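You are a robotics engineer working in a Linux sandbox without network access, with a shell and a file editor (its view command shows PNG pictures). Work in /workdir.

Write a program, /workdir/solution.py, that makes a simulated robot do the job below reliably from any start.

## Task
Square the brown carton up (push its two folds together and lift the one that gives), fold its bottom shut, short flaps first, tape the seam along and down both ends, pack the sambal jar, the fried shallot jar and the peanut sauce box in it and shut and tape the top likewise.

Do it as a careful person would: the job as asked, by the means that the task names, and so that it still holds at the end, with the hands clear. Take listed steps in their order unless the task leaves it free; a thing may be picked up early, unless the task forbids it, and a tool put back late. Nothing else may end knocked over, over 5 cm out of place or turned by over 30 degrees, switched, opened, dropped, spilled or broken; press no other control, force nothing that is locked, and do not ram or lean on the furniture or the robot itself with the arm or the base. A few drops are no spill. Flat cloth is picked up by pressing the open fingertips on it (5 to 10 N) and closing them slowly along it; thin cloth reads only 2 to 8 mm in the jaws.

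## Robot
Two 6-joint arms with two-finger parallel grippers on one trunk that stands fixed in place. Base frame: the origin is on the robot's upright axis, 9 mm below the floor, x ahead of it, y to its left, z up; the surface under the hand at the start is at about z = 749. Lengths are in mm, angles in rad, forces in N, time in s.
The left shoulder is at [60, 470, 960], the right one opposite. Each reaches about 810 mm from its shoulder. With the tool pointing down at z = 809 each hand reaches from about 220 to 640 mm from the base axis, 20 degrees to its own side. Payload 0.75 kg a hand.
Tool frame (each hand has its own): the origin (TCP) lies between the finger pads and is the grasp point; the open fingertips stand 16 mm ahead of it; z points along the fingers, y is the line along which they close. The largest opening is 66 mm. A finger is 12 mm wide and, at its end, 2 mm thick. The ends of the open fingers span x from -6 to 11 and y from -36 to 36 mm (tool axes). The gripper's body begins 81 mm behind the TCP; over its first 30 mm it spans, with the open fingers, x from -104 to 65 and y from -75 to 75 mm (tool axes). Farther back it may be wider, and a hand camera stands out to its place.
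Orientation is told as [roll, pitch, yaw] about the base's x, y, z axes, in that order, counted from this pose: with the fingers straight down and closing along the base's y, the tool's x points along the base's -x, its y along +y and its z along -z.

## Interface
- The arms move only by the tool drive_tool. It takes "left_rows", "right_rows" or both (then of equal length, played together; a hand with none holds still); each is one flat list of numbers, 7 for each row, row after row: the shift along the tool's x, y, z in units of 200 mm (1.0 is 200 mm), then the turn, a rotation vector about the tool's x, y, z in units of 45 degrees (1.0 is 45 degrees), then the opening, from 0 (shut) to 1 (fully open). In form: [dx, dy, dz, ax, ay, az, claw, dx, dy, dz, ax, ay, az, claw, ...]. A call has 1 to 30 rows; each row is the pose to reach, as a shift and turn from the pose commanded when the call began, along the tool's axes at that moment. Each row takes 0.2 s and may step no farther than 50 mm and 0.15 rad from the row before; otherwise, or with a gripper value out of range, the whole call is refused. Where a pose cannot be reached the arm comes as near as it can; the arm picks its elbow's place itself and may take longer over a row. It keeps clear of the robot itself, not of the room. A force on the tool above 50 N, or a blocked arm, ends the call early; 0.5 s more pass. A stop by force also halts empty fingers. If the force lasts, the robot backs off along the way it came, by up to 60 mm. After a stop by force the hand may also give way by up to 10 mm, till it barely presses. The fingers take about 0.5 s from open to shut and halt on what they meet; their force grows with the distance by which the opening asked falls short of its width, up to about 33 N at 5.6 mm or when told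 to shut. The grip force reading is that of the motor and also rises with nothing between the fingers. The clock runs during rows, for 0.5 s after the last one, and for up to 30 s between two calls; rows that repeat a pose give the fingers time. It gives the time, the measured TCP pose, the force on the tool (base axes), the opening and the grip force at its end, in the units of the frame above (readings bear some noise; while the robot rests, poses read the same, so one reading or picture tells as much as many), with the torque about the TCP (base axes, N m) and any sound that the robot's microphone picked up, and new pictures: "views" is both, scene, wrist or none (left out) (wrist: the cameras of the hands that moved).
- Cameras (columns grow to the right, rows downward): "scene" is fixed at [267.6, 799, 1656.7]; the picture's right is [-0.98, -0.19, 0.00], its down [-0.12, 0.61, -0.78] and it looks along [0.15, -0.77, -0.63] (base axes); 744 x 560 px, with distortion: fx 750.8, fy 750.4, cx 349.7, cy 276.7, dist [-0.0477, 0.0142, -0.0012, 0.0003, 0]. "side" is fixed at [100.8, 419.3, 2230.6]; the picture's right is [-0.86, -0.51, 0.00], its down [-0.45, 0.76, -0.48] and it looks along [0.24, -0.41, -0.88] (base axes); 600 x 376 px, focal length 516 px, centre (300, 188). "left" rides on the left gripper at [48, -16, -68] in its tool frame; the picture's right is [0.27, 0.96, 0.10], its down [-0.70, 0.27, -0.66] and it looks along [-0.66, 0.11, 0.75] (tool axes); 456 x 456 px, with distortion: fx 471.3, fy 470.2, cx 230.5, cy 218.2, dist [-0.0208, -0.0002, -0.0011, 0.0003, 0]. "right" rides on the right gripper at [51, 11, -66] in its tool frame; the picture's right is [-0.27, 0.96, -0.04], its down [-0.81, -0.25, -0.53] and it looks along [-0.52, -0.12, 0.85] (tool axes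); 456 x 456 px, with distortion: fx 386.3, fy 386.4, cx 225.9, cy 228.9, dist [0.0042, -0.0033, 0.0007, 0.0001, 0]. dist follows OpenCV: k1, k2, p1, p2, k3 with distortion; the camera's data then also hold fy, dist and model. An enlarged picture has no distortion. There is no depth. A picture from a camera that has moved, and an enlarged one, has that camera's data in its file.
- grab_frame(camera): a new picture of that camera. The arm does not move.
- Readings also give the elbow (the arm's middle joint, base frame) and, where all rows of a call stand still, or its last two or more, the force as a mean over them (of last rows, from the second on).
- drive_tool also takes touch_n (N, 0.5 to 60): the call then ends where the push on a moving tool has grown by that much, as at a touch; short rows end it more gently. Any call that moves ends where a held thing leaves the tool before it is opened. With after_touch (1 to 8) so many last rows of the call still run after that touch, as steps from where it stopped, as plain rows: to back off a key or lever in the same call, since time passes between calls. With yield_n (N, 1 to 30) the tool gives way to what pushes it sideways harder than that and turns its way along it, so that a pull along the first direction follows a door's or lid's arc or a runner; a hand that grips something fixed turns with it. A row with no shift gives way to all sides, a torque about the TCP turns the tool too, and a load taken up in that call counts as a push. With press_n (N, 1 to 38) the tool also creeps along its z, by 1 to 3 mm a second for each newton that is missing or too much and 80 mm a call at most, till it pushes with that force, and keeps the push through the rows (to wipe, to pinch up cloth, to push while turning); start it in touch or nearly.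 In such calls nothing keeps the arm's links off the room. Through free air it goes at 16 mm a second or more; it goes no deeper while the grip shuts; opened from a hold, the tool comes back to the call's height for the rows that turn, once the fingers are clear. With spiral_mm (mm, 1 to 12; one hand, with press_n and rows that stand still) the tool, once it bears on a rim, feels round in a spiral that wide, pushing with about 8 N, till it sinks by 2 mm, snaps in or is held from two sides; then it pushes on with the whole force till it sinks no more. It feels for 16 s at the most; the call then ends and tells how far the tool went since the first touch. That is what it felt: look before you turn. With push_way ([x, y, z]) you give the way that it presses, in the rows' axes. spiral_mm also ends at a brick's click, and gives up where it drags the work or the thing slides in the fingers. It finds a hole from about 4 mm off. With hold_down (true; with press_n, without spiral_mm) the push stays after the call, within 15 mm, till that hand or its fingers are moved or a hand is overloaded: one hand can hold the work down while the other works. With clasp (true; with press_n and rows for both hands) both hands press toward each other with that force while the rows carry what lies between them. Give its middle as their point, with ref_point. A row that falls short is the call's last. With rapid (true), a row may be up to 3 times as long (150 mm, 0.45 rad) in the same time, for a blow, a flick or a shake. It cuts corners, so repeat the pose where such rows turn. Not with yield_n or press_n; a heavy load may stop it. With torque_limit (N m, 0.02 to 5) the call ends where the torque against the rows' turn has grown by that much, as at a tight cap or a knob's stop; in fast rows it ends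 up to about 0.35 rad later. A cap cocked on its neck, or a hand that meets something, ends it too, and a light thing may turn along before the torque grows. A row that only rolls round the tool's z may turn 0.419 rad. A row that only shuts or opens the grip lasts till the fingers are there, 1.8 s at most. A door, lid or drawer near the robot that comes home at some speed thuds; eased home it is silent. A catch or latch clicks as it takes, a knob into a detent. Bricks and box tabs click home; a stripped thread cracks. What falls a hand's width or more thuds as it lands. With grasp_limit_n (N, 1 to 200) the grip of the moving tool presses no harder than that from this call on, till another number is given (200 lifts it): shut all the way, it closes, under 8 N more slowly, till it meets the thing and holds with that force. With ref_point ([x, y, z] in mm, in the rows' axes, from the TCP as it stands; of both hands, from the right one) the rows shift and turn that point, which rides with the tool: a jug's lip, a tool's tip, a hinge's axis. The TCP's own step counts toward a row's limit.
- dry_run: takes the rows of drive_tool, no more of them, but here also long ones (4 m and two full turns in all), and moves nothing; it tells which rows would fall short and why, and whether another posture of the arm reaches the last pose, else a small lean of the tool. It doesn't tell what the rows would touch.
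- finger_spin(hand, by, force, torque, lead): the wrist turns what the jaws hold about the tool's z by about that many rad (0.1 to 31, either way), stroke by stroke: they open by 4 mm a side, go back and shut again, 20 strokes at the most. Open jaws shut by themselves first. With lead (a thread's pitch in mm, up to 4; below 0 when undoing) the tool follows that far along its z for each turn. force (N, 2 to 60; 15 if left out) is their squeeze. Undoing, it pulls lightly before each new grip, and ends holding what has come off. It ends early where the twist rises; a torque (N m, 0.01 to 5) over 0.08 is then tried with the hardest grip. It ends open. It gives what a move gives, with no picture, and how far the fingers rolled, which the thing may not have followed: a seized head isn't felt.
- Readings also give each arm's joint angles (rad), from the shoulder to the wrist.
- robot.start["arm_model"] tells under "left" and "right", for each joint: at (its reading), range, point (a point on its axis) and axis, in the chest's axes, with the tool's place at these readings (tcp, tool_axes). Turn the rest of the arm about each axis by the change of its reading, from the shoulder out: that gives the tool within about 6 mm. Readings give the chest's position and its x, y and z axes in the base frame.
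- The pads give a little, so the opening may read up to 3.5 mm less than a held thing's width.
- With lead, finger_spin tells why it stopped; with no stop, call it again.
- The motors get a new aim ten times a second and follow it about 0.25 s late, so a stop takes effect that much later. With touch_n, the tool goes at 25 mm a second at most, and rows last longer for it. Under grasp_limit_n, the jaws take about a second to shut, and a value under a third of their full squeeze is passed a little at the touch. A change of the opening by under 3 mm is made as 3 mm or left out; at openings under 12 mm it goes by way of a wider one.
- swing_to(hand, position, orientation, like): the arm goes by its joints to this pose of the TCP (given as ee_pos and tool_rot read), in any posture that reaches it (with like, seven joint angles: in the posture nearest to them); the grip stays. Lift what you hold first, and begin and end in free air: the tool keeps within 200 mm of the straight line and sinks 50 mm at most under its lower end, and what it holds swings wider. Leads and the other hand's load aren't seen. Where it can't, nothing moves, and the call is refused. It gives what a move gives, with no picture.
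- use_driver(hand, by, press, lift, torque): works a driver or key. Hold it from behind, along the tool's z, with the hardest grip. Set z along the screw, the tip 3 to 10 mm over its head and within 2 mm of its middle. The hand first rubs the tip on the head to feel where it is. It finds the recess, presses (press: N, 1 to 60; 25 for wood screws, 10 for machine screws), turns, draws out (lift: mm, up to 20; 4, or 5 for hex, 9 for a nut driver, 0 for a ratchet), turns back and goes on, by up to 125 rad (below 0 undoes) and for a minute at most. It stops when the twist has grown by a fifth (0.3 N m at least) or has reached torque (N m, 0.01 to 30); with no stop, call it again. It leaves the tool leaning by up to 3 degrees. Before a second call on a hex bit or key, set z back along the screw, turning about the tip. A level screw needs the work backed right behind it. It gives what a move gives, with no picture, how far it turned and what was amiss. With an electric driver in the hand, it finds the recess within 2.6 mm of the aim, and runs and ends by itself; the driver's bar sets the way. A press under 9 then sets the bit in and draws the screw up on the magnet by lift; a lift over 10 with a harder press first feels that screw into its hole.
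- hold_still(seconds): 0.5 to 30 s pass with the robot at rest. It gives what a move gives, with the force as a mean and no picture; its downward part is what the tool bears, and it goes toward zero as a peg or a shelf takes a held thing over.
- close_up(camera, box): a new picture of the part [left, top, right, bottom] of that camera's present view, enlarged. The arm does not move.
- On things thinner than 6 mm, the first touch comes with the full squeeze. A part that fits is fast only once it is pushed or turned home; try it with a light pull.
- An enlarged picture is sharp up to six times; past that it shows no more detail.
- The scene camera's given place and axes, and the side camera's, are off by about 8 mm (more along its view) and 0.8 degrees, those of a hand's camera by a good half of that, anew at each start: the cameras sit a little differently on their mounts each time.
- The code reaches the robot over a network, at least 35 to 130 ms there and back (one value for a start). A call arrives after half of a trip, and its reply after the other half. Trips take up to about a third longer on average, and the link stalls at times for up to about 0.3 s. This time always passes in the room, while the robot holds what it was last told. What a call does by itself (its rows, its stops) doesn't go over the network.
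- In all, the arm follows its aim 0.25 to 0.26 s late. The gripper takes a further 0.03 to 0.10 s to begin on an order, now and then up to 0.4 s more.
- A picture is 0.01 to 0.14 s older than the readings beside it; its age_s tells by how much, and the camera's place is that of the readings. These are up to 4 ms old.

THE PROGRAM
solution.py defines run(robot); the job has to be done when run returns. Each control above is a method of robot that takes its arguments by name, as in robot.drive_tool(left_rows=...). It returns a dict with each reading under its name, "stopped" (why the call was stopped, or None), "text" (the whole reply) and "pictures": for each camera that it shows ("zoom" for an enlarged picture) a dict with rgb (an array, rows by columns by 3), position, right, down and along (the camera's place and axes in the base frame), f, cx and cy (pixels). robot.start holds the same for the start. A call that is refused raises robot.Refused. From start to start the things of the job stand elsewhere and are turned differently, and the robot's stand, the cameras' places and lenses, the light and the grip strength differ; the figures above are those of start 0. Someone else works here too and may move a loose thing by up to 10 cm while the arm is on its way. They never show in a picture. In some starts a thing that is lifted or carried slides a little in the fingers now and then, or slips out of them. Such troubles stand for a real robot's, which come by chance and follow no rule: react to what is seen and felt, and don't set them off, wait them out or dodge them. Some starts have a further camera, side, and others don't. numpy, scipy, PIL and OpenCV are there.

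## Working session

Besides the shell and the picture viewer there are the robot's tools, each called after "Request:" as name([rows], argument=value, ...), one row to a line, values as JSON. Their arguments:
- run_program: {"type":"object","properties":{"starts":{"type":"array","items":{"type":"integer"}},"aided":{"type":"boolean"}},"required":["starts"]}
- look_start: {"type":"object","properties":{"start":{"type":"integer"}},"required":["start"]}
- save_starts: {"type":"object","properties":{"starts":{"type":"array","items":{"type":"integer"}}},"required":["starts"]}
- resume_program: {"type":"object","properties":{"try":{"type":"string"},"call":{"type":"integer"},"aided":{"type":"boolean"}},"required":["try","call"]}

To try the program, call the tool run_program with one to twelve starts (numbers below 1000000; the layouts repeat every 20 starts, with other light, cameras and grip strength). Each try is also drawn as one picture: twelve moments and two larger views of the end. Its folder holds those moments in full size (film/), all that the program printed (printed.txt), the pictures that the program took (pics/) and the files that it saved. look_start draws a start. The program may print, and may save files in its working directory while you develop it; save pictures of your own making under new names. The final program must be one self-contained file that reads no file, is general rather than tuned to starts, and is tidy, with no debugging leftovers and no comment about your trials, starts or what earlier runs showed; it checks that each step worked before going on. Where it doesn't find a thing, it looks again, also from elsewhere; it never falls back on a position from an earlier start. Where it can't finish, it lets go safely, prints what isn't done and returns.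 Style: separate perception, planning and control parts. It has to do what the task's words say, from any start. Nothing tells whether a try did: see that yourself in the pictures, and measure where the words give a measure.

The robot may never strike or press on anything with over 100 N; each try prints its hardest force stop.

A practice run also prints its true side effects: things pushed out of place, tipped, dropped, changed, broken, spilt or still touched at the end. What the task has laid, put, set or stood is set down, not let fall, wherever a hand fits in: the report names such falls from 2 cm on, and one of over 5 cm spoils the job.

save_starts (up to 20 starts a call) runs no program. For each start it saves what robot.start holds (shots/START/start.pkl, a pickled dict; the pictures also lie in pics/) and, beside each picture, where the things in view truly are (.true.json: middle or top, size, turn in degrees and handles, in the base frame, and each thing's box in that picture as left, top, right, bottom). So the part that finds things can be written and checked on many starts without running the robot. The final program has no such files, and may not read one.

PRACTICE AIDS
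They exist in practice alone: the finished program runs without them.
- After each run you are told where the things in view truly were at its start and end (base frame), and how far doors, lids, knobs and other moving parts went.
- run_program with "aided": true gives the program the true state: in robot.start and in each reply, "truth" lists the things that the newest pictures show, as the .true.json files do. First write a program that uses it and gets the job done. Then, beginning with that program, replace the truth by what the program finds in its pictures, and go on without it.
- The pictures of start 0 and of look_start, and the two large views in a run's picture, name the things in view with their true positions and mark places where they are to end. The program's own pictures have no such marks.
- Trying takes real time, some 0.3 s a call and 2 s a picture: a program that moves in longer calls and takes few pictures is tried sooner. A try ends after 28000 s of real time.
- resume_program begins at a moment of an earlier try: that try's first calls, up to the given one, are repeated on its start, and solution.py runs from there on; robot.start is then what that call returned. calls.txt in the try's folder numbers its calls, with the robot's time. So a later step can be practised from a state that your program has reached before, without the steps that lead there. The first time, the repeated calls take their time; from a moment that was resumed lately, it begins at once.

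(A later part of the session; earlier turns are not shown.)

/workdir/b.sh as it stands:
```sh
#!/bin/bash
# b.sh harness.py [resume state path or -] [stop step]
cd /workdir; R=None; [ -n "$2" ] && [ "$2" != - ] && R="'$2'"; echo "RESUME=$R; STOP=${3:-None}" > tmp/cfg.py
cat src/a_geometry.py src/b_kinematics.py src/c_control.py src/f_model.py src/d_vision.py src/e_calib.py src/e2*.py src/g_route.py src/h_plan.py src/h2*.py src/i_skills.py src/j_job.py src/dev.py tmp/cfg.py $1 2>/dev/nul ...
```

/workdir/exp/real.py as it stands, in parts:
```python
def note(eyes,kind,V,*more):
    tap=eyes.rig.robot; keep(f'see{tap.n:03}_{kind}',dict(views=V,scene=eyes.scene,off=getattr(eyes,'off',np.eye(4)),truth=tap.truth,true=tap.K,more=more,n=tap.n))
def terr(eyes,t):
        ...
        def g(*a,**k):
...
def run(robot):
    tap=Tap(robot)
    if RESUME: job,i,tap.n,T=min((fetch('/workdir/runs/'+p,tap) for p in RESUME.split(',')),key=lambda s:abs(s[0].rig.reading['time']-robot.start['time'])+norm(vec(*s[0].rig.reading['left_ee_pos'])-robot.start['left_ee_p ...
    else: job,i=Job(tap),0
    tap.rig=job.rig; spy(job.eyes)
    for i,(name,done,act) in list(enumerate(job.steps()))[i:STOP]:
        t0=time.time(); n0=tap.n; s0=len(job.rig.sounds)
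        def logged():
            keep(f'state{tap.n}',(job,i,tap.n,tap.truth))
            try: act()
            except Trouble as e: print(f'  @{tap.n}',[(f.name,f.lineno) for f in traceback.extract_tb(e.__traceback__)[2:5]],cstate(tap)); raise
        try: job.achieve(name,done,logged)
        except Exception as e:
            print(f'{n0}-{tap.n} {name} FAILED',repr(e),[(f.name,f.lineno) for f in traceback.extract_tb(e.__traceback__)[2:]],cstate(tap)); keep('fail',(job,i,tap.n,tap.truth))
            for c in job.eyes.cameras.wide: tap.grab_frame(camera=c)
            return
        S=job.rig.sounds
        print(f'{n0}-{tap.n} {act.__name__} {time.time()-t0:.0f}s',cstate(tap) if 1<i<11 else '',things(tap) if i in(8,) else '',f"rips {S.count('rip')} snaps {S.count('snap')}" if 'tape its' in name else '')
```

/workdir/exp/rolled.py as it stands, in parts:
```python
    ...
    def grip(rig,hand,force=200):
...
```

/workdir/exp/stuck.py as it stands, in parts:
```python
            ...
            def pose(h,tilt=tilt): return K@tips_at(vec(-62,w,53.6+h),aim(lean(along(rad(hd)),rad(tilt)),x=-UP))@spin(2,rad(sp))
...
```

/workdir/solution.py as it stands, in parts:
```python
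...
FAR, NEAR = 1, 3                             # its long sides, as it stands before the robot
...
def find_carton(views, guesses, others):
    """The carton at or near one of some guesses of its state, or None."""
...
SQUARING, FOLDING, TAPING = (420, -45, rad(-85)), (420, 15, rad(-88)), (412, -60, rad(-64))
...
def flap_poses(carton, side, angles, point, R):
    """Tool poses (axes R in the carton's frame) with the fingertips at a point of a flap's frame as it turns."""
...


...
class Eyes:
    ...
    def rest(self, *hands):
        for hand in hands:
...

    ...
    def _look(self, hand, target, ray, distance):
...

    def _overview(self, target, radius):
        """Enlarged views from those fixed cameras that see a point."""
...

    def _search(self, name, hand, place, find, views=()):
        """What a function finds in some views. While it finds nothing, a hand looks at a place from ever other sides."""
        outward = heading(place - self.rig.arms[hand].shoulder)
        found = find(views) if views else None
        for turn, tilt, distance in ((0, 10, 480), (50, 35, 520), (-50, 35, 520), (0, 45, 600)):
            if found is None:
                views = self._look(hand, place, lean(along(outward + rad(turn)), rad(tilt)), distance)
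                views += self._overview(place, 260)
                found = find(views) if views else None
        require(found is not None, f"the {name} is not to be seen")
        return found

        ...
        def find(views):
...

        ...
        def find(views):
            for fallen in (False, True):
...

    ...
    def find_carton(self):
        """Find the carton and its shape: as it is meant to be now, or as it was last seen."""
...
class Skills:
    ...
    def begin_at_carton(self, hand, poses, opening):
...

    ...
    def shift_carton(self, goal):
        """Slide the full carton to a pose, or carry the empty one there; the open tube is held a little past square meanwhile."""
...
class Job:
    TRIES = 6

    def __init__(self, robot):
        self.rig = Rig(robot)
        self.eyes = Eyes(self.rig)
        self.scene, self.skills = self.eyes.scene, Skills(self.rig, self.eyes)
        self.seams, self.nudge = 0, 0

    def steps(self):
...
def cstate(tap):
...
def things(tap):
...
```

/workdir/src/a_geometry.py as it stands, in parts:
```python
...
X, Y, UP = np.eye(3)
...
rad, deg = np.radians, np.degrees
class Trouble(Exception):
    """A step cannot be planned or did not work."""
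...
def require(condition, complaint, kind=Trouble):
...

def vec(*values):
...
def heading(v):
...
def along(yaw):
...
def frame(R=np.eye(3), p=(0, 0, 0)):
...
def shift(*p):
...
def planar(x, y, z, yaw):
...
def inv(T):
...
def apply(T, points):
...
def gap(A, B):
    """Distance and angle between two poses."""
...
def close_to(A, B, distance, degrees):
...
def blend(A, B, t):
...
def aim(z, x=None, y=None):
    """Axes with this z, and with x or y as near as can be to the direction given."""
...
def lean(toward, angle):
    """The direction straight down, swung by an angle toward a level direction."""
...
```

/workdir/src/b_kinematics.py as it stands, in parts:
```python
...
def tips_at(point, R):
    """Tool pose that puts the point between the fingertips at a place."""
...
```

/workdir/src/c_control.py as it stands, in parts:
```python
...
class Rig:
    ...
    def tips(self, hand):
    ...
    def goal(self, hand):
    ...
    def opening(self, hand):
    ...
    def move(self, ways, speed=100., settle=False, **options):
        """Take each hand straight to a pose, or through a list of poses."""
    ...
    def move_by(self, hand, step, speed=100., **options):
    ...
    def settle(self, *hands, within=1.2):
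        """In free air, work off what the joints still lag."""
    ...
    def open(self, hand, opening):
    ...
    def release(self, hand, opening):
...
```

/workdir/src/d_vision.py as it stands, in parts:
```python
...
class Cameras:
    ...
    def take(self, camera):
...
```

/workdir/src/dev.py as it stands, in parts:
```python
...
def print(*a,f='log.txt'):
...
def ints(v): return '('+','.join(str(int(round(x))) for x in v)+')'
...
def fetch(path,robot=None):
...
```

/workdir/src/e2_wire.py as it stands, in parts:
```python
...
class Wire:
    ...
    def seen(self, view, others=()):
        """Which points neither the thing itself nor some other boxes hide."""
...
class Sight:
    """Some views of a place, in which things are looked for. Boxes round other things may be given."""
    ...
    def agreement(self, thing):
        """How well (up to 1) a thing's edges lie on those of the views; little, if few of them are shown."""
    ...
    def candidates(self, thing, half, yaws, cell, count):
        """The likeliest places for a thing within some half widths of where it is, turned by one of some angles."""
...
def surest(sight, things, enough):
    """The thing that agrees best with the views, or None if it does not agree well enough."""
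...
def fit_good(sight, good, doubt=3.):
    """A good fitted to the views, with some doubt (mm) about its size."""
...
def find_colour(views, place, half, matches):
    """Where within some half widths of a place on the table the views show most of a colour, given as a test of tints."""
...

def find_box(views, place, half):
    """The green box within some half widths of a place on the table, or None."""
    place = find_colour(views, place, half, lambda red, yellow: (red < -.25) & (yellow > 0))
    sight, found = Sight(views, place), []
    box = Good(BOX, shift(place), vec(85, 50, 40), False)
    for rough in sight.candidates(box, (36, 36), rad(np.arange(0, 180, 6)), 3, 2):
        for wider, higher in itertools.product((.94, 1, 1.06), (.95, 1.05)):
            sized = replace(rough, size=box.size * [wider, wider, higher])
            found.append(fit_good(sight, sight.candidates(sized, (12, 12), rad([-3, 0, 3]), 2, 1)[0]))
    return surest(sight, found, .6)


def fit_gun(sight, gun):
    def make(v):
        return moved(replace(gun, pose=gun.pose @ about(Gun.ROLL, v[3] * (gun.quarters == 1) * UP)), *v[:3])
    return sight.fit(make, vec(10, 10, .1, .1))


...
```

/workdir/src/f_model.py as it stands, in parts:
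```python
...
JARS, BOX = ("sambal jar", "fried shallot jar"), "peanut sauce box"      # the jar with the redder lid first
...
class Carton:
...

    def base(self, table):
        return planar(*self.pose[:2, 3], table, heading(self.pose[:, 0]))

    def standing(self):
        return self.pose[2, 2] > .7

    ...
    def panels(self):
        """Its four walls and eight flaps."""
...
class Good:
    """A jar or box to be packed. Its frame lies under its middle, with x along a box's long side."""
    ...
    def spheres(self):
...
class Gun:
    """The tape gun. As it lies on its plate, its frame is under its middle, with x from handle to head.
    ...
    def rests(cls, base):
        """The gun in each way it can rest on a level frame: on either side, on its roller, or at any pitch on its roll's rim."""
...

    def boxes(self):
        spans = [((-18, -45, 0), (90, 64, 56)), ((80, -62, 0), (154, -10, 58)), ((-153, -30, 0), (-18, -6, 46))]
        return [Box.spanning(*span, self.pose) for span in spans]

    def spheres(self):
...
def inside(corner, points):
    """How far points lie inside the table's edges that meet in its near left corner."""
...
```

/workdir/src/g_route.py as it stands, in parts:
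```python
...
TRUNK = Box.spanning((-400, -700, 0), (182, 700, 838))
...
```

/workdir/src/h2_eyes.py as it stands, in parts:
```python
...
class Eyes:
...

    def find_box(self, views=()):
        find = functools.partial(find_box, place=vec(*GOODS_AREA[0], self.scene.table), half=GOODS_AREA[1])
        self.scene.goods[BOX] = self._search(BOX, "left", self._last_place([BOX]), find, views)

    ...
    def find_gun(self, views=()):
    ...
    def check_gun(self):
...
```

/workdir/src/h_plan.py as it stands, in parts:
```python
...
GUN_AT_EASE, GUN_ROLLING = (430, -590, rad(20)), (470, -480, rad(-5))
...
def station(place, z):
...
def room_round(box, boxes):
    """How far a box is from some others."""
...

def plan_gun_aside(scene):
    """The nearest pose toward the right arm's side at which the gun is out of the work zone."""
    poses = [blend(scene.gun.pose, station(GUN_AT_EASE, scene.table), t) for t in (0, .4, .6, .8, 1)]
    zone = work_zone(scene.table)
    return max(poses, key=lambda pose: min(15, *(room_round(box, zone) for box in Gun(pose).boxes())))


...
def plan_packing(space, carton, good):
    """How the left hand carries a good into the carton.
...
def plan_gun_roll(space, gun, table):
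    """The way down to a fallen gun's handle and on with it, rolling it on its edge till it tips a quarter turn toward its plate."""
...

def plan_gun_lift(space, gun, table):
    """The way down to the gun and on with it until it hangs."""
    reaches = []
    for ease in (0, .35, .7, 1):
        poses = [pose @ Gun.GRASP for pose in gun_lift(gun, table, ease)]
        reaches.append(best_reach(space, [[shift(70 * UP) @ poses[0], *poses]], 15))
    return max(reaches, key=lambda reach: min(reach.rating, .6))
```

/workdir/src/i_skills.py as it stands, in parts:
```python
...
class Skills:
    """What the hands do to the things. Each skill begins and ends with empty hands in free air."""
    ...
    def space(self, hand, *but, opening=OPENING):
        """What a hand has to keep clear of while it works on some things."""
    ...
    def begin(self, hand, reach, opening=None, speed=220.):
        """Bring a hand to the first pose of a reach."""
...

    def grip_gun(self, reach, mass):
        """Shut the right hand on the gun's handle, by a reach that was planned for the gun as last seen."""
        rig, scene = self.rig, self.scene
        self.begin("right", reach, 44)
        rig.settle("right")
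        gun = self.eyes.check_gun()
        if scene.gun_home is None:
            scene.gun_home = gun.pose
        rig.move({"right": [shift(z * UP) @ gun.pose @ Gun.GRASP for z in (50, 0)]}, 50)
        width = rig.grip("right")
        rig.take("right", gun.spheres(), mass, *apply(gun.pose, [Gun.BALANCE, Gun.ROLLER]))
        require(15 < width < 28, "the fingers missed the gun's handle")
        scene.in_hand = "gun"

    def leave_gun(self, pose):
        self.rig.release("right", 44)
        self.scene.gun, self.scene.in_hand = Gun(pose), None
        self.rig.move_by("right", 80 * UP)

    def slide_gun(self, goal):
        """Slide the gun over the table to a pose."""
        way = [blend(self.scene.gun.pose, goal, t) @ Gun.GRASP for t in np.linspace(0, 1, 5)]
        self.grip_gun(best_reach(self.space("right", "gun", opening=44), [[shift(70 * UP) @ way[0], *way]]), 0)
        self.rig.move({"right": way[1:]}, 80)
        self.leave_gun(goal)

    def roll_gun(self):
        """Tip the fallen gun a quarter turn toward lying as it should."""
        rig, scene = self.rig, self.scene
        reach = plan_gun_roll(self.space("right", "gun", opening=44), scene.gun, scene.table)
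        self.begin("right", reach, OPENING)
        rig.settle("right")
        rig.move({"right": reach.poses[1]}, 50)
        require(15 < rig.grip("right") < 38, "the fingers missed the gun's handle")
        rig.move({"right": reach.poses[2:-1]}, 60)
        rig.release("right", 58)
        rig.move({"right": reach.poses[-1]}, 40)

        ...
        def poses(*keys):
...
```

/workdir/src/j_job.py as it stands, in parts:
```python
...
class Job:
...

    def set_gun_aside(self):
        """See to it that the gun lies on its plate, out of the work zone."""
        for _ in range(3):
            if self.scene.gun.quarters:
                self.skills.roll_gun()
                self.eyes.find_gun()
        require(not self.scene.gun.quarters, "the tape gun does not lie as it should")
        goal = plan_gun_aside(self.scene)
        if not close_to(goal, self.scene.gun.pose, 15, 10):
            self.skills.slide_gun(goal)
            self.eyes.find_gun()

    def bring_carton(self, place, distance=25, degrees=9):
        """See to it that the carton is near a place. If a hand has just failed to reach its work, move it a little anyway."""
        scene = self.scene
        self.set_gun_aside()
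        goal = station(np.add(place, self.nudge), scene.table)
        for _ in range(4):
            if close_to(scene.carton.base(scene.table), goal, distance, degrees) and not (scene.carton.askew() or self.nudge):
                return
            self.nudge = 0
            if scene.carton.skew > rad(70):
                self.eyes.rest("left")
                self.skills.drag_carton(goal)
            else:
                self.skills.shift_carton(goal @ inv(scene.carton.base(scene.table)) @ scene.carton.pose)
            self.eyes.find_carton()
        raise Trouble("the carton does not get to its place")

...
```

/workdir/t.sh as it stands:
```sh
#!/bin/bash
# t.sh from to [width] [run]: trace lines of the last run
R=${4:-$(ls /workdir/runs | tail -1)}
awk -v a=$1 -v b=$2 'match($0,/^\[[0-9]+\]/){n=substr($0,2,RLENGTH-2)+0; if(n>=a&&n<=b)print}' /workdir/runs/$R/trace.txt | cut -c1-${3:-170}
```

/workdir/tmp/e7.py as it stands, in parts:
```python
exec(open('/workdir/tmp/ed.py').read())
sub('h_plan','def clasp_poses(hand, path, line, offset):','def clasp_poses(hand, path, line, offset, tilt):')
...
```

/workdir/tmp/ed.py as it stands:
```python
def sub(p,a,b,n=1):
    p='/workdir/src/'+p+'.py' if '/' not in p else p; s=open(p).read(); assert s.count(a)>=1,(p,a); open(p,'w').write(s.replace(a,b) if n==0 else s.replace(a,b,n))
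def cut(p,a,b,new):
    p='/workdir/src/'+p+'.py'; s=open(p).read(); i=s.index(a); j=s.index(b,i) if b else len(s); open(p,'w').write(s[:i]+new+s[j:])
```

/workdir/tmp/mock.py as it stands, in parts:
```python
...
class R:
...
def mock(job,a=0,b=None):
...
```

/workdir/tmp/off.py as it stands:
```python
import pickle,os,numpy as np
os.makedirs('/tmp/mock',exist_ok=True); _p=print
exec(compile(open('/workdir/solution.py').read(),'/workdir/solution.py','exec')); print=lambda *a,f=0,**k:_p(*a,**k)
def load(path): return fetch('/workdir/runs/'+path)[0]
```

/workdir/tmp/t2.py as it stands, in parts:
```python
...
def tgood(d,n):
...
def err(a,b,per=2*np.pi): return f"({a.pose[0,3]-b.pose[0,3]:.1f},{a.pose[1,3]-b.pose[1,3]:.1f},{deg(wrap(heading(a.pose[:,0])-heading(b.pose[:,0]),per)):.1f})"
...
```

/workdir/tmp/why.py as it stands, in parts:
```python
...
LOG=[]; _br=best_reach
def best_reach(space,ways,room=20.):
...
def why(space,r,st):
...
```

View /workdir/tmp/v.png

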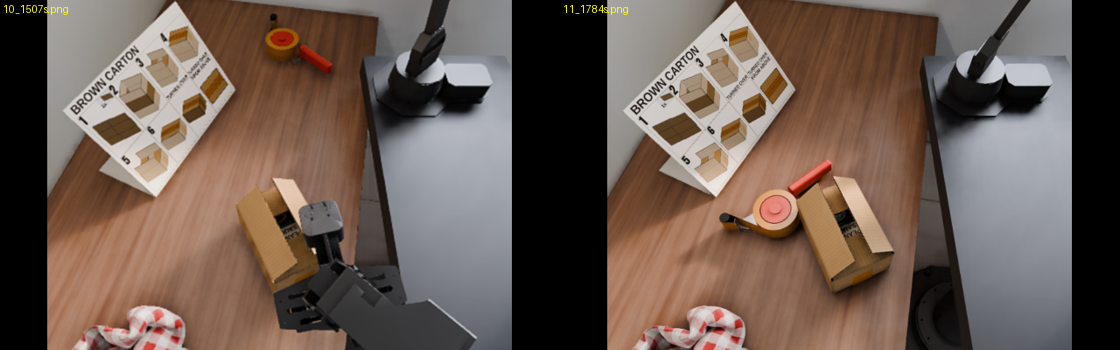

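```bash
cd /workdir && cat > tmp/e8.py <<'EOF'
exec(open('/workdir/tmp/ed.py').read())
sub('h_plan','def plan_gun_lift(','''def plan_gun_slide(space, gun, goal, others):
    """The way down to the gun's handle and on with it over the table toward a level frame, as far as one hold takes it.

    Where the gun lies far off or by other things, the hand leans, takes the handle's end, or first draws it away from them.
    """
    def room(path):
        return sum(min(10, room_round(box, others)) for pose in path[1:] for box in Gun(pose).boxes())

    base, reaches = gun.base(goal[2, 3]), []
    steps = [0 * X, *(distance * along(yaw) for distance in (70, 150) for yaw in rad([-135, -90, 180, -45]))]
    path = max(([gun.pose, *(blend(shift(step) @ base, goal, t) @ inv(base) @ gun.pose for t in np.linspace(0, 1, 6))]
                for step in steps), key=room)
    forward, outward = base[:3, 0], gun.pose[:3, 3] - space.arm.shoulder
    leans = [-UP, *(lean(toward, tilt) for tilt in rad([25, 45]) for toward in (forward, -forward)), lean(outward, rad(35))]
    for count, z, x, side in itertools.product((7, 5, 3), leans, (-38, -85, -130), (1, -1)):
        grasp = inv(gun.pose) @ tips_at(apply(gun.pose, (x, -18, 29)) - 7 * UP, aim(z, y=side * base[:3, 1]))
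        reaches.append(best_reach(space, [[shift(70 * UP) @ gun.pose @ grasp, *(pose @ grasp for pose in path[:count])]], 10))
        if reaches[-1].rating > .2:
            break
    return max(reaches, key=lambda reach: reach.rating)


def plan_gun_lift(''')
sub('f_model','''    def boxes(self):
        spans = [((-18''','''    def base(self, table):
        return planar(*self.pose[:2, 3], table, heading(self.pose[:, 0]))

    def boxes(self):
        spans = [((-18''')
cut('i_skills','    def grip_gun(','    def roll_gun(','''    def grip_gun(self, reach, mass):
        """Shut the right hand on the gun's handle, by a reach that was planned for the gun as last seen."""
        rig, scene = self.rig, self.scene
        grasp = inv(scene.gun.pose) @ reach.poses[1]
        self.begin("right", reach, 44 if mass else 56)
        rig.settle("right")
        gun = self.eyes.check_gun()
        if scene.gun_home is None:
            scene.gun_home = gun.pose
        rig.move({"right": [shift(z * UP) @ gun.pose @ grasp for z in (50, 0)]}, 50)
        width = rig.grip("right")
        rig.take("right", gun.spheres(), mass, *apply(gun.pose, [Gun.BALANCE, Gun.ROLLER]))
        require(15 < width < (28 if mass else 40), "the fingers missed the gun's handle")
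        scene.in_hand = "gun"

    def leave_gun(self, pose):
        self.rig.release("right", self.rig.opening("right") + 22)
        self.scene.gun, self.scene.in_hand = replace(self.scene.gun, pose=pose), None
        self.rig.move_by("right", 70 * UP)

    def slide_gun(self, goal):
        """Slide the gun over the table toward a level frame."""
        gun = self.scene.gun
        reach = plan_gun_slide(self.space("right", "gun", opening=56), gun, goal, self.scene.boxes("table", "gun"))
        self.grip_gun(reach, 0)
        self.rig.move({"right": reach.poses[2:]}, 80)
        self.leave_gun(reach.poses[-1] @ inv(reach.poses[1]) @ gun.pose)

''')
sub('i_skills','''        """Tip the fallen gun a quarter turn toward lying as it should."""
        rig, scene = self.rig, self.scene
        reach = plan_gun_roll(self.space("right", "gun", opening=44), scene.gun, scene.table)
''','''        """Tip the fallen gun a quarter turn toward lying as it should, or else slide it to where that can be done."""
        rig, scene = self.rig, self.scene
        reach = plan_gun_roll(self.space("right", "gun", opening=44), scene.gun, scene.table)
        if reach.rating < .05 or min(room_round(box, scene.carton.panels()) for box in scene.gun.boxes()) < 50:
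            self.slide_gun(station(GUN_ROLLING, scene.table))
            return
''')
cut('j_job','    def set_gun_aside(','    def bring_carton(','''    def set_gun_aside(self):
        """See to it that the gun lies on its plate, out of the work zone."""
        for _ in range(6):
            if self.scene.gun.quarters:
                self.skills.roll_gun()
            elif close_to(goal := plan_gun_aside(self.scene), self.scene.gun.pose, 15, 10):
                return
            else:
                self.skills.slide_gun(goal)
            self.eyes.find_gun()
        raise Trouble("the tape gun does not come to lie as it should")

''')
EOF
python3 tmp/e8.py; ./b.sh exp/real.py; cat > tmp/g2.py <<'EOF'
import sys; A=sys.argv[1:]; sys.argv=sys.argv[:1]; exec(open('/workdir/tmp/why.py').read())
rg=np.random.default_rng(int(A[1])); acts=[]
def _roll(s,f=Skills.roll_gun):
    n=len(acts); f(s)
    if len(acts)==n: acts.append('r'); s.scene.gun=Gun(planar(*s.rig.tips('right')[:2]+[40,0],s.scene.table,heading(s.scene.gun.pose[:,0])))
def _sl(s,g,f=Skills.slide_gun): acts.append('s'); f(s,g)
Skills.roll_gun=_roll; Skills.slide_gun=_sl
job,i,n,T=fetch('/workdir/runs/'+A[0],R()); sc=job.scene; D=copy.deepcopy(job.rig.drives); k=0; o=[]
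while k<24:
    b=planar(rg.uniform(300,600),rg.uniform(-450,50),sc.table,rad(rg.uniform(10,140))); g=Gun.rests(b)[rg.choice([0,0,1,2,4,9])]
    if min(room_round(x,sc.boxes('table','gun')+[TRUNK]) for x in g.boxes())<0: continue
    k+=1; sc.gun=g; job.rig.drives=copy.deepcopy(D); sc.in_hand=None; acts.clear(); t0=time.time()
    try: job.set_gun_aside(); r='ok' if plan_gun_lift(job.skills.space('right','gun',opening=44),sc.gun,sc.table).rating>0 else 'NOLIFT'+ints(sc.gun.pose[:2,3])
    except Trouble as e: r=str(e)[4:24]
    o.append(f"{ints([*b[:2,3],deg(heading(b[:,0]))])}q{g.quarters} {''.join(acts)} {r} {time.time()-t0:.0f}s")
print('; '.join(sorted(o)))
EOF
python3 tmp/g2.py 075_start113/state700.pkl 1 > tmp/o0.txt & python3 tmp/g2.py 075_start110/state$(grep turn_upr runs/075_start110/log.txt | cut -d- -f1).pkl 2; wait; cat tmp/o0.txt
```

```text
(317,-313,95)q0 s ok 0s; (332,-398,36)q2 rs ok 0s; (332,-448,128)q1 rs ok 1s; (333,-421,138)q1 rs ok 1s; (334,-440,118)q2 rs ok 0s; (344,-345,67)q1 rs ok 1s; (352,-359,88)q0 s ok 0s; (362,-321,71)q1 sr ok 1s; (372,-373,61)q2 sr ok 1s; (378,-301,116)q2 sr ok 1s; (417,-356,55)q1 rs ok 1s; (422,-192,87)q2 sr ok 1s; (434,-291,16)q1 rs ok 0s; (457,-342,23)q2 rs ok 0s; (484,-307,128)q0 s ok 0s; (484,-407,43)q0 s ok 0s; (509,-407,71)q1 r ok 0s; (531,-418,34)q3 rs ok 1s; (538,-424,137)q1 r ok 0s; (545,-391,136)q0 s ok 0s; (549,-201,100)q3 srs ok 1s; (551,-257,137)q1 sr ok 1s; (577,-215,100)q0 s ok 0s; (589,-420,37)q1 r ok 0s
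(314,-363,35)q0 s ok 0s; (333,-348,47)q0 s ok 0s; (345,-209,126)q1 rs ok 1s; (354,-252,11)q3 rs ok 1s; (361,-319,108)q2 sr ok 0s; (373,-322,20)q1 rs ok 0s; (379,-306,23)q1 sr ok 0s; (382,-446,94)q2 rs ok 0s; (384,-207,137)q1 sr ok 1s; (394,-238,118)q1 sr ok 1s; (420,-302,120)q1 sr ok 1s; (426,-397,92)q0 s ok 0s; (451,-442,74)q3 rs ok 1s; (461,-285,112)q1 sr ok 1s; (477,-438,98)q2 rs ok 0s; (528,-437,68)q2 rs ok 0s; (549,-419,117)q2 rs ok 0s; (562,-241,21)q1 rs ok 0s; (575,-105,75)q3 srs ok 1s; (575,-430,79)q1 r ok 0s; (576,-37,125)q0 ss ok 0s; (586,-373,76)q0 s ok 0s; (592,-137,100)q3 s right hand cannot re 0s; (600,-319,120)q0 s ok 0s
```

```bash
cd /workdir && cat > tmp/e9.py <<'EOF'
exec(open('/workdir/tmp/ed.py').read())
cut('h_plan','def plan_gun_slide(','    forward, outward = base','''def gun_by_carton(scene):
    return gun_room(scene.gun.pose, scene.carton.panels()) < 50


def plan_gun_slide(scene, space, goal):
    """The way down to the gun's handle and on with it over the table toward a level frame, as far as one hold takes it.

    Where the gun lies far off or by the carton, the hand leans, takes the handle's end, or first draws it away.
    """
    def room(path):
        return sum(min(10, gun_room(pose, others), inside(scene.corner, pose[:3, 3]) - 30) for pose in path[1:])

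    gun, others, reaches = scene.gun, scene.boxes("table", "gun"), []
    base, steps = gun.base(goal[2, 3]), [far * along(yaw) for far in (70, 150) for yaw in rad([-135, -90, 180, -45])]
    path = max(([gun.pose, *(blend(shift(step) @ base, goal, t) @ inv(base) @ gun.pose for t in np.linspace(0, 1, 6))]
                for step in [0 * X] + steps * gun_by_carton(scene)), key=room)
''')
sub('h_plan','return gun_room(scene.gun.pose, scene.carton.panels()) < 50','return bool(gun_room(scene.gun.pose, scene.carton.panels()) < 50)')
sub('h_plan','''def plan_gun_aside(scene):''','''def gun_room(pose, boxes):
    return min(room_round(box, boxes) for box in Gun(pose).boxes())


def plan_gun_aside(scene):''')
sub('h_plan','min(15, *(room_round(box, zone) for box in Gun(pose).boxes())))','min(15, gun_room(pose, zone)))')
sub('i_skills','''        gun = self.scene.gun
        reach = plan_gun_slide(self.space("right", "gun", opening=56), gun, goal, self.scene.boxes("table", "gun"))
''','''        gun, reach = self.scene.gun, plan_gun_slide(self.scene, self.space("right", "gun", opening=56), goal)
''')
sub('i_skills','min(room_round(box, scene.carton.panels()) for box in scene.gun.boxes()) < 50','gun_by_carton(scene)')
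EOF
python3 tmp/e9.py; ./b.sh exp/real.py; python3 tmp/g2.py 075_start113/state700.pkl 1 | tr ';' '\n' | grep -v ok & python3 tmp/g2.py 075_start110/state$(grep turn_upr runs/075_start110/log.txt | cut -d- -f1).pkl 2 | tr ';' '\n' | grep -v ok; wait; ls runs/075_start112/state* runs/075_start108/state*| tr '\n' ' '; grep -A3 "@4" runs/075_start108/log.txt | cut -c1-200
```

```text
 (592,-137,100)q3 s right hand cannot re 0s
runs/075_start108/state0.pkl runs/075_start108/state149.pkl runs/075_start108/state179.pkl runs/075_start108/state235.pkl runs/075_start108/state262.pkl runs/075_start108/state313.pkl runs/075_start108/state422.pkl runs/075_start108/state449.pkl runs/075_start108/state492.pkl runs/075_start108/state583.pkl runs/075_start108/state61.pkl runs/075_start108/state643.pkl runs/075_start108/state740.pkl runs/075_start108/state802.pkl runs/075_start108/state867.pkl runs/075_start112/state0.pkl runs/075_start112/state111.pkl runs/075_start112/state163.pkl runs/075_start112/state188.pkl runs/075_start112/state239.pkl runs/075_start112/state345.pkl runs/075_start112/state373.pkl runs/075_start112/state405.pkl runs/075_start112/state451.pkl runs/075_start112/state492.pkl runs/075_start112/state544.pkl runs/075_start112/state59.pkl runs/075_start112/state601.pkl runs/075_start112/state684.pkl runs/075_start112/state775.pkl runs/075_start112/state818.pkl   @470 [('open_near_flap', 2589), ('move', 549), ('lines', 541)] C(414,4,798) y-88 t0 s0 f(0,0,0,-62)
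Trying to open its top: a way of the left hand is out of its reach
449-492 open_up 139s C(414,4,798) y-88 t0 s0 f(0,0,0,-62)  
492-583 pack 176s C(414,4,798) y-88 t0 s0 f(0,0,1,-62) samb(398,-67,792)t0 shal(396,70,792)t0 sauc(401,4,771)t0 tape(442,-644,777)t0 
```

```bash
cd /workdir && ls runs/075_start112/see47* ; cat > tmp/p2.py <<'EOF'
import sys; sys.argv=sys.argv[:1]; exec(open('/workdir/tmp/why.py').read())
job,i,n,T=fetch('/workdir/runs/075_start112/state492.pkl',R()); sc=job.scene; name=JARS[1]
print([(g.name,ints(apply(inv(sc.carton.pose),g.pose[:3,3])),ints(g.size)) for g in sc.goods.values()],ints(sc.carton.pose[:3,3]),deg(sc.carton.flaps[0]))
plan=plan_packing(job.skills.space("left", name, opening=56), sc.carton, sc.goods[name]); why(*LOG[-1])
EOF
python3 tmp/p2.py; ./t.sh 410 415 170 075_start113
```

```text
runs/075_start112/see471_near.pkl
runs/075_start112/see477_carton.pkl
[('peanut sauce box', '(0,-15,-43)', '(87,51,38)'), ('sambal jar', '(72,-17,-43)', '(52,52,75)'), ('fried shallot jar', '(-293,-73,-50)', '(53,53,75)')] (418,-3,789) [ -0.   -0.3   0.1 -60.1]
['<module>', 'plan_packing'] left 0.15 leeway 0.04 clear 5 at 7/9 sphere (354,81,900) 10.0 tool (-18,44,-50) box (416,99,868) (2,67,36) 5
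[410] clasp_:2488 C(422,-25,904) y-75 t92 s0 f(90,90,90,90) |l e(-10,-38,-16) p(0,-8,0) o60 |r e(35,-34,-15) p(0,8,0) o60 
[411] clasp_:2488 C(424,14,903) y-88 t1 s0 f(0,0,0,0) |l e(1,1,-1) p(0,-8,0) o60 |r e(1,-1,-1) p(0,8,0) o60 
[412] clasp_:2489 C(424,14,796) y-89 t0 s0 f(0,0,0,0) |l e(1,2,2) p(0,-8,0) o60 |r e(0,-2,-1) p(0,8,0) o60 
[413] clasp_:2491 C(426,13,796) y-89 t0 s0 f(0,0,0,0) |l e(2,2,1) p(0,0,0) o60 |r e(2,-2,-2) p(0,0,0) o60 
[414] clasp_:2492 C(425,13,796) y-89 t0 s0 f(0,0,0,0) |l e(-1,-1,0) p(0,0,0) o60 |r e(0,1,0) p(0,0,0) o60 
[415] C(425,13,796) y-89 t0 s0 f(0,0,0,0) |l e(0,1,-1) p(0,0,0) o60 
```

```bash
cd /workdir && grep -h find_box runs/07[015]*/see.txt | awk '{print $5}' | sort | tr '\n' ' ' | cut -c1-300; echo; grep find_box runs/075_start113/see.txt; cat > tmp/e10.py <<'EOF'
exec(open('/workdir/tmp/ed.py').read())
cut('e2_wire','def find_box(','def fit_gun(','''def find_box(views, place, half):
    """The green box within some half widths of a place on the table, on whichever face it lies; or None."""
    place = find_colour(views, place, half, lambda red, yellow: (red < -.25) & (yellow > 0))
    sight, found = Sight(views, place), []
    for size in (vec(85, 50, 40), vec(85, 40, 50), vec(50, 40, 85)):
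        for rough in sight.candidates(Good(BOX, shift(place), size, False), (36, 36), rad(np.arange(0, 180, 6)), 3, 2):
            for wider, higher in itertools.product((.94, 1, 1.06), (.95, 1.05)):
                sized = replace(rough, size=size * [wider, wider, higher])
                found.append(fit_good(sight, sight.candidates(sized, (12, 12), rad([-3, 0, 3]), 2, 1)[0]))
        if surest(sight, found, .8):
            break
    return surest(sight, found, .6)


''')
EOF
python3 tmp/e10.py; ./b.sh exp/real.py; cat > tmp/b6.py <<'EOF'
exec(open('/workdir/tmp/t2.py').read())
o=[]
for p in sorted(glob.glob('/workdir/runs/07[015]*/see*_box.pkl'))[int(sys.argv[1])::2]:
    d=fetch(p); t=tgood(d,BOX); b=find_box(d['views'],*d['more']); tl=d['truth'][BOX]['tilt']
    if b is None or gap(b.pose,t.pose)[0]>4 or b.size[2]>45 or tl>5: print(p[14:],tl,b and (err(b,t,np.pi),ints(b.size),round(Sight(d['views'],b.pose[:3,3]).agreement(b),2)))
EOF
python3 tmp/b6.py 0 & python3 tmp/b6.py 1; wait
```

```text
0.48 0.53 0.53 0.54 0.55 0.56 0.58 0.58 0.58 0.59 0.59 0.59 0.60 0.60 0.60 0.60 0.61 0.61 0.62 0.62 0.64 0.67 0.71 0.71 0.72 0.77 0.78 0.83 0.85 0.85 0.86 0.86 0.86 0.87 0.87 0.87 0.87 0.87 0.87 0.87 0.87 0.88 0.88 0.88 0.88 0.88 0.88 0.89 0.89 0.89 0.89 0.89 0.89 0.89 0.89 0.89 0.90 0.90 0.90 0.90 

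  [58] find_box cillllrrr ndar 0.86 ['(0,2)'] 2s
  [115] find_box lci ndar 0.72 ['(-1,-1)'] 1s
  [143] find_box lci ndar 0.60 ['(0,4)'] 0s
070_start17/see118_box.pkl 0 ('(3.7,-1.6,-0.8)', '(84,49,41)', np.float64(0.91))
071_start4/see122_box.pkl 0 ('(5.0,0.5,-0.9)', '(87,51,38)', np.float64(0.91))
071_start76/see144_box.pkl 0 ('(6.2,0.5,-0.9)', '(83,49,42)', np.float64(0.87))
075_start100/see112_box.pkl 0 None
075_start100/see142_box.pkl 0 None
075_start101/see122_box.pkl 0 None
075_start101/see154_box.pkl 0 None
075_start105/see137_box.pkl 0 None
075_start105/see218_box.pkl 0 None
075_start105/see226_box.pkl 0 None
075_start106/see111_box.pkl 0 ('(-4.5,0.3,0.2)', '(92,54,37)', np.float64(0.93))
075_start106/see463_box.pkl 0 ('(-4.3,1.0,0.4)', '(92,54,37)', np.float64(0.93))
075_start113/see115_box.pkl 90 ('(-0.5,1.4,-0.3)', '(86,40,47)', np.float64(0.84))
075_start117/see122_box.pkl 0 ('(6.1,3.6,1.6)', '(78,37,53)', np.float64(0.65))
075_start117/see328_box.pkl 0 ('(4.1,-2.5,-0.7)', '(85,50,42)', np.float64(0.94))
070_start17/see269_box.pkl 0 ('(3.9,-1.6,-0.8)', '(84,50,40)', np.float64(0.91))
070_start4/see115_box.pkl 0 ('(4.2,0.3,-0.8)', '(87,51,38)', np.float64(0.91))
075_start100/see109_box.pkl 0 None
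075_start100/see145_box.pkl 0 None
075_start101/see119_box.pkl 0 None
075_start101/see157_box.pkl 0 None
075_start105/see222_box.pkl 0 None
075_start105/see230_box.pkl 0 None
075_start106/see330_box.pkl 0 ('(-4.3,1.4,0.2)', '(92,54,37)', np.float64(0.93))
075_start113/see143_box.pkl 90 ('(-1.1,0.2,-0.1)', '(86,40,49)', np.float64(0.82))
075_start117/see126_box.pkl 0 ('(6.4,-1.8,-0.2)', '(84,50,38)', np.float64(0.63))
075_start117/see469_box.pkl 0 ('(7.2,-1.6,-0.7)', '(79,47,39)', np.float64(0.72))
```

```bash
cd /workdir && cat > tmp/e11.py <<'EOF'
exec(open('/workdir/tmp/ed.py').read())
sub('h2_eyes','''        found = find(views) if views else None
        for turn''','''        found, looks = find(views) if views else None, []
        for turn''')
sub('h2_eyes','''                views = self._look(hand, place, lean(along(outward + rad(turn)), rad(tilt)), distance)
                views += self._overview(place, 260)
''','''                looks += self._look(hand, place, lean(along(outward + rad(turn)), rad(tilt)), distance)
                views = looks[-2:] if len(looks) > 2 else looks[-1:] + self._overview(place, 260)
''')
sub('/workdir/exp/real.py','''        t0=time.time(); n0=tap.n;''','''        if i in PRE: PRE[i](job,tap); print('  perturbed',tap.n,cstate(tap),things(tap))
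        t0=time.time(); n0=tap.n;''')
sub('/workdir/exp/real.py','def note(','PRE={}\ndef note(')
EOF
python3 tmp/e11.py; cat > exp/pert_tail.py <<'EOF'
def p_yaw(job,tap):
    sc=job.scene; job.skills.shift_carton(station((412,-62,rad(-46)),sc.carton.pose[2,3])); job.eyes.find_carton()
def p_flap(job,tap):
    rig,c=job.rig,job.scene.carton; job.eyes.rest('right'); Rr=aim(lean(X,rad(42)),x=-UP)
    P=lambda a:flap_poses(c,FAR,[rad(a)],(4,15,63),Rr)[0]
    job.skills.begin_at_carton('left',[shift(40*UP)@P(-12),P(-12),P(30)],0); rig.move({'left':P(-12)},50)
    for a in (12,17,22,27,32):
        rig.move({'left':P(a)},40,push={'left':-2.5*c.pose[:3,1]}); s=cstate(tap); rig.move({'left':P(-12)},40,push={'left':0*UP}); print('   bend',a,s,cstate(tap))
        if tap.K.flaps[0,1]>rad(3.5): break
    rig.move_by('left',40*UP); job.eyes.find_carton()
def p_gun(job,tap):
    p_yaw(job,tap); job.bring_carton(TAPING,14,4)
    for g in ((565,-330,rad(95)),(572,-60,rad(100))):
        job.skills.slide_gun(station(g,job.scene.table)); job.eyes.find_gun()
PRE.update({6:p_yaw,9:p_flap,10:p_gun})
EOF
cat exp/real.py exp/pert_tail.py > exp/pert.py; ./b.sh exp/real.py; S=($(cat tmp/states.txt)); (RETRY=1 python3 tmp/why.py 2 ${S[@]:0:10} | cut -c1-90 > tmp/o0.txt &  RETRY=1 python3 tmp/why.py 2 ${S[@]:10} | cut -c1-90 > tmp/o1.txt; wait); cat tmp/o0.txt tmp/o1.txt | sed 's/\[(.*//' | tr '\n' ';'; ./b.sh exp/pert.py 075_start113/state398.pkl; sed -i 's/TRIES = 6/TRIES = 3/' solution.py
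```

```text
070_start20/state60.pkl ok ;056_start1/state58.pkl ok ;056_start2/state60.pkl ok ;067_start43/state60.pkl ok ;070_start4/state59.pkl ok ;062_start25/state61.pkl ok ;070_start6/state59.pkl ok ;070_start27/state61.pkl ok ;062_start28/state62.pkl ok ;062_start29/state57.pkl ok ;067_start10/state62.pkl ok ;070_start31/state59.pkl ok ;070_start32/state61.pkl ok ;070_start13/state59.pkl ok ;062_start34/state60.pkl ok ;067_start15/state59.pkl ok ;067_start56/state60.pkl ok ;070_start17/state61.pkl ok ;070_start18/state60.pkl ok ;070_start19/state61.pkl ok ;
```

```bash
cd /workdir && cat > tmp/p3.py <<'EOF'
import sys; sys.argv=sys.argv[:1]; exec(open('/workdir/tmp/why.py').read())
job,i,n,T=fetch('/workdir/runs/075_start113/state398.pkl',R())
class TP: K=job.scene.carton
for k in range(i,13):
    if k in PRE: PRE[k](job,TP); print(k,ints(job.scene.gun.pose[:3,3]),deg(heading(job.scene.carton.pose[:,0])))
    print(k,mock(job,k,k+1))
EOF
python3 tmp/p3.py | grep -v bend | tr '\n' ';'
```

```text
6 (439,-539,745) -46.0;6 ok;7 ok;8 ok;9 (439,-539,745) -88.0;9 ok;10 (569,-168,745) -64.0;10 ok;11 ok;12 ok;
```

Request:
resume_program(try="075_start113", call=398, aided=true)

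```text
start 113: the program ran to its end; ended at 1774 s after 565 calls; force stops 0; side effects: none; picture: runs/077_start113/film.png
truly, at the start (base frame, mm): brown carton middle [448.0, -126.0, 748.0], turned -114.0 degrees; sambal jar middle [492.0, 226.0, 784.0], turned -111.0 degrees; brown carton inside top [409.0, -108.0, 819.0], turned -114.0 degrees; fried shallot jar middle [443.0, 150.0, 784.0], turned -112.0 degrees; peanut sauce box middle [613.0, 175.0, 767.0], turned -124.0 degrees; brown carton left bottom flap middle [387.0, -65.0, 754.0], turned to 0.0 degrees (shut 90.0, open 0.0); brown carton front bottom flap middle [371.0, -91.0, 748.0], turned to 0.0 degrees (shut 90.0, open 0.0); brown carton back bottom flap middle [313.0, -218.0, 756.0], turned to 0.0 degrees (shut 90.0, open 0.0); brown carton left wall middle [460.0, -98.0, 754.0], turned to 2.0 degrees (shut 90.0, open 0.0); brown carton back wall middle [390.0, -253.0, 756.0], turned to 178.0 degrees (shut 90.0, open 0.0); brown carton left top flap middle [533.0, -131.0, 754.0], turned to 0.0 degrees (shut 90.0, open 0.0); brown carton front top flap middle [524.0, -160.0, 748.0], turned to 0.0 degrees (shut 90.0, open 0.0); brown carton back top flap middle [466.0, -288.0, 756.0], turned to 0.0 degrees (shut 90.0, open 0.0); red tape gun middle [440.0, -474.0, 775.0], turned 24.0 degrees
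truly, at the end (base frame, mm): brown carton middle [497.0, 14.0, 796.0], turned -88.0 degrees; sambal jar middle [411.0, -55.0, 791.0], turned 163.0 degrees; fried shallot jar middle [409.0, 72.0, 791.0], turned 20.0 degrees; red tape gun middle [439.0, -476.0, 775.0], turned 23.0 degrees
truly, parts that move: brown carton left bottom flap turns from 90 (shut) to 0 (open) degrees: 0 at the start, 0 to 89.9 on the way, 89.7 at the end; brown carton front bottom flap turns from 90 (shut) to 0 (open) degrees: 0 at the start, 0 to 90.2 on the way, 90 at the end; brown carton back bottom flap turns from 90 (shut) to 0 (open) degrees: 0 at the start, 0 to 90.3 on the way, 90 at the end; brown carton left wall turns from 90 (shut) to 0 (open) degrees: 2 at the start, 2 to 89.8 on the way, 89.8 at the end; brown carton back wall turns from 90 (shut) to 0 (open) degrees: 178 at the start, 90.2 to 178 on the way, 90.2 at the end; brown carton left top flap turns from 90 (shut) to 0 (open) degrees: 0 at the start, 0 to 97.6 on the way, 89.9 at the end; brown carton front top flap turns from 90 (shut) to 0 (open) degrees: 0 at the start, -1.3 to 90.3 on the way, 90.3 at the end; brown carton back top flap turns from 90 (shut) to 0 (open) degrees: 0 at the start, -104.9 to 90.4 on the way, 90.2 at the end
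```

```bash
cd /workdir && cat runs/077*/log.txt | cut -c1-220
```

```text
  perturbed 426 C(430,-63,865) y-46 t0 s0 f(90,90,90,90) samb(566,259,784)t0 shal(516,355,784)t0 sauc(416,297,771)t90 tape(443,-539,775)t0
  !! 496 ['the left wrist leant on something, up to 8 N']
426-504 turn_upright 174s C(425,14,796) y-89 t0 s0 f(0,0,0,0)  
504-533 open_up 69s C(424,12,796) y-89 t0 s0 f(0,-1,0,-62)  
533-629 pack 192s C(424,12,796) y-89 t0 s0 f(0,-1,0,-62) samb(409,-55,791)t0 shal(408,72,791)t0 sauc(418,7,775)t90 tape(443,-539,775)t0 
   bend 12 C(412,9,796) y-84 t0 s0 f(0,5,0,-62) C(412,9,796) y-84 t0 s0 f(0,1,0,-62)
   bend 17 C(407,10,796) y-82 t0 s0 f(0,6,0,-62) C(407,10,796) y-82 t0 s0 f(0,1,0,-62)
   bend 22 C(403,11,796) y-80 t0 s0 f(0,6,0,-62) C(402,12,796) y-80 t0 s0 f(0,1,0,-62)
   bend 27 C(398,12,796) y-78 t0 s0 f(0,6,0,-62) C(398,12,796) y-78 t0 s0 f(0,1,0,-62)
   bend 32 C(393,13,796) y-76 t0 s0 f(0,7,0,-62) C(393,13,796) y-76 t0 s0 f(0,1,0,-62)
  perturbed 651 C(393,13,796) y-76 t0 s0 f(0,1,0,-62) samb(394,-55,791)t0 shal(364,68,791)t0 sauc(388,7,775)t90 tape(443,-539,775)t0
651-733 fold 202s C(423,8,796) y-87 t0 s0 f(87,50,87,47)  
  perturbed 818 C(411,-57,796) y-63 t0 s0 f(87,50,87,47) samb(427,-124,791)t0 shal(370,-10,791)t0 sauc(408,-64,775)t90 tape(580,-180,775)t0
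818-916 tape 248s C(410,-57,796) y-62 t0 s0 f(90,90,90,90)  rips 16 snaps 1
916-961 put_gun_back 79s   
961-963 stand_clear 4s   
```

```bash
cd /workdir && ls && cat b.sh f.sh && wc -l src/*.py && cat exp/pert_tail.py
```

```text
__pycache__
b.sh
exp
f.sh
g.sh
l.sh
lq.sh
ls.sh
mk.sh
mont.py
old
pics
runs
shots
solution.py
src
start0
t.sh
tmp
#!/bin/bash
# b.sh harness.py [resume state path or -] [stop step]
cd /workdir; R=None; [ -n "$2" ] && [ "$2" != - ] && R="'$2'"; echo "RESUME=$R; STOP=${3:-None}" > tmp/cfg.py
cat src/a_geometry.py src/b_kinematics.py src/c_control.py src/f_model.py src/d_vision.py src/e_calib.py src/e2*.py src/g_route.py src/h_plan.py src/h2*.py src/i_skills.py src/j_job.py src/dev.py tmp/cfg.py $1 2>/dev/null > solution.py; python3 -m py_compile solution.py
#!/bin/bash
cd /workdir
cat src/a_geometry.py src/b_kinematics.py src/c_control.py src/f_model.py src/d_vision.py src/e_calib.py src/e2*.py src/g_route.py src/h_plan.py src/h2*.py src/i_skills.py src/j_job.py > solution.py; python3 -m py_compile solution.py
   188 src/a_geometry.py
   183 src/b_kinematics.py
   243 src/c_control.py
   254 src/d_vision.py
    91 src/dev.py
   331 src/e2_wire.py
    96 src/e2x_table.py
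   114 src/e_calib.py
   179 src/f_model.py
   189 src/g_route.py
   205 src/h2_eyes.py
   401 src/h_plan.py
   463 src/i_skills.py
   183 src/j_job.py
  3120 total
def p_yaw(job,tap):
    sc=job.scene; job.skills.shift_carton(station((412,-62,rad(-46)),sc.carton.pose[2,3])); job.eyes.find_carton()
def p_flap(job,tap):
    rig,c=job.rig,job.scene.carton; job.eyes.rest('right'); Rr=aim(lean(X,rad(42)),x=-UP)
    P=lambda a:flap_poses(c,FAR,[rad(a)],(4,15,63),Rr)[0]
    job.skills.begin_at_carton('left',[shift(40*UP)@P(-12),P(-12),P(30)],0); rig.move({'left':P(-12)},50)
    for a in (12,17,22,27,32):
        rig.move({'left':P(a)},40,push={'left':-2.5*c.pose[:3,1]}); s=cstate(tap); rig.move({'left':P(-12)},40,push={'left':0*UP}); print('   bend',a,s,cstate(tap))
        if tap.K.flaps[0,1]>rad(3.5): break
    rig.move_by('left',40*UP); job.eyes.find_carton()
def p_gun(job,tap):
    p_yaw(job,tap); job.bring_carton(TAPING,14,4)
    for g in ((565,-330,rad(95)),(572,-60,rad(100))):
        job.skills.slide_gun(station(g,job.scene.table)); job.eyes.find_gun()
PRE.update({6:p_yaw,9:p_flap,10:p_gun})
```

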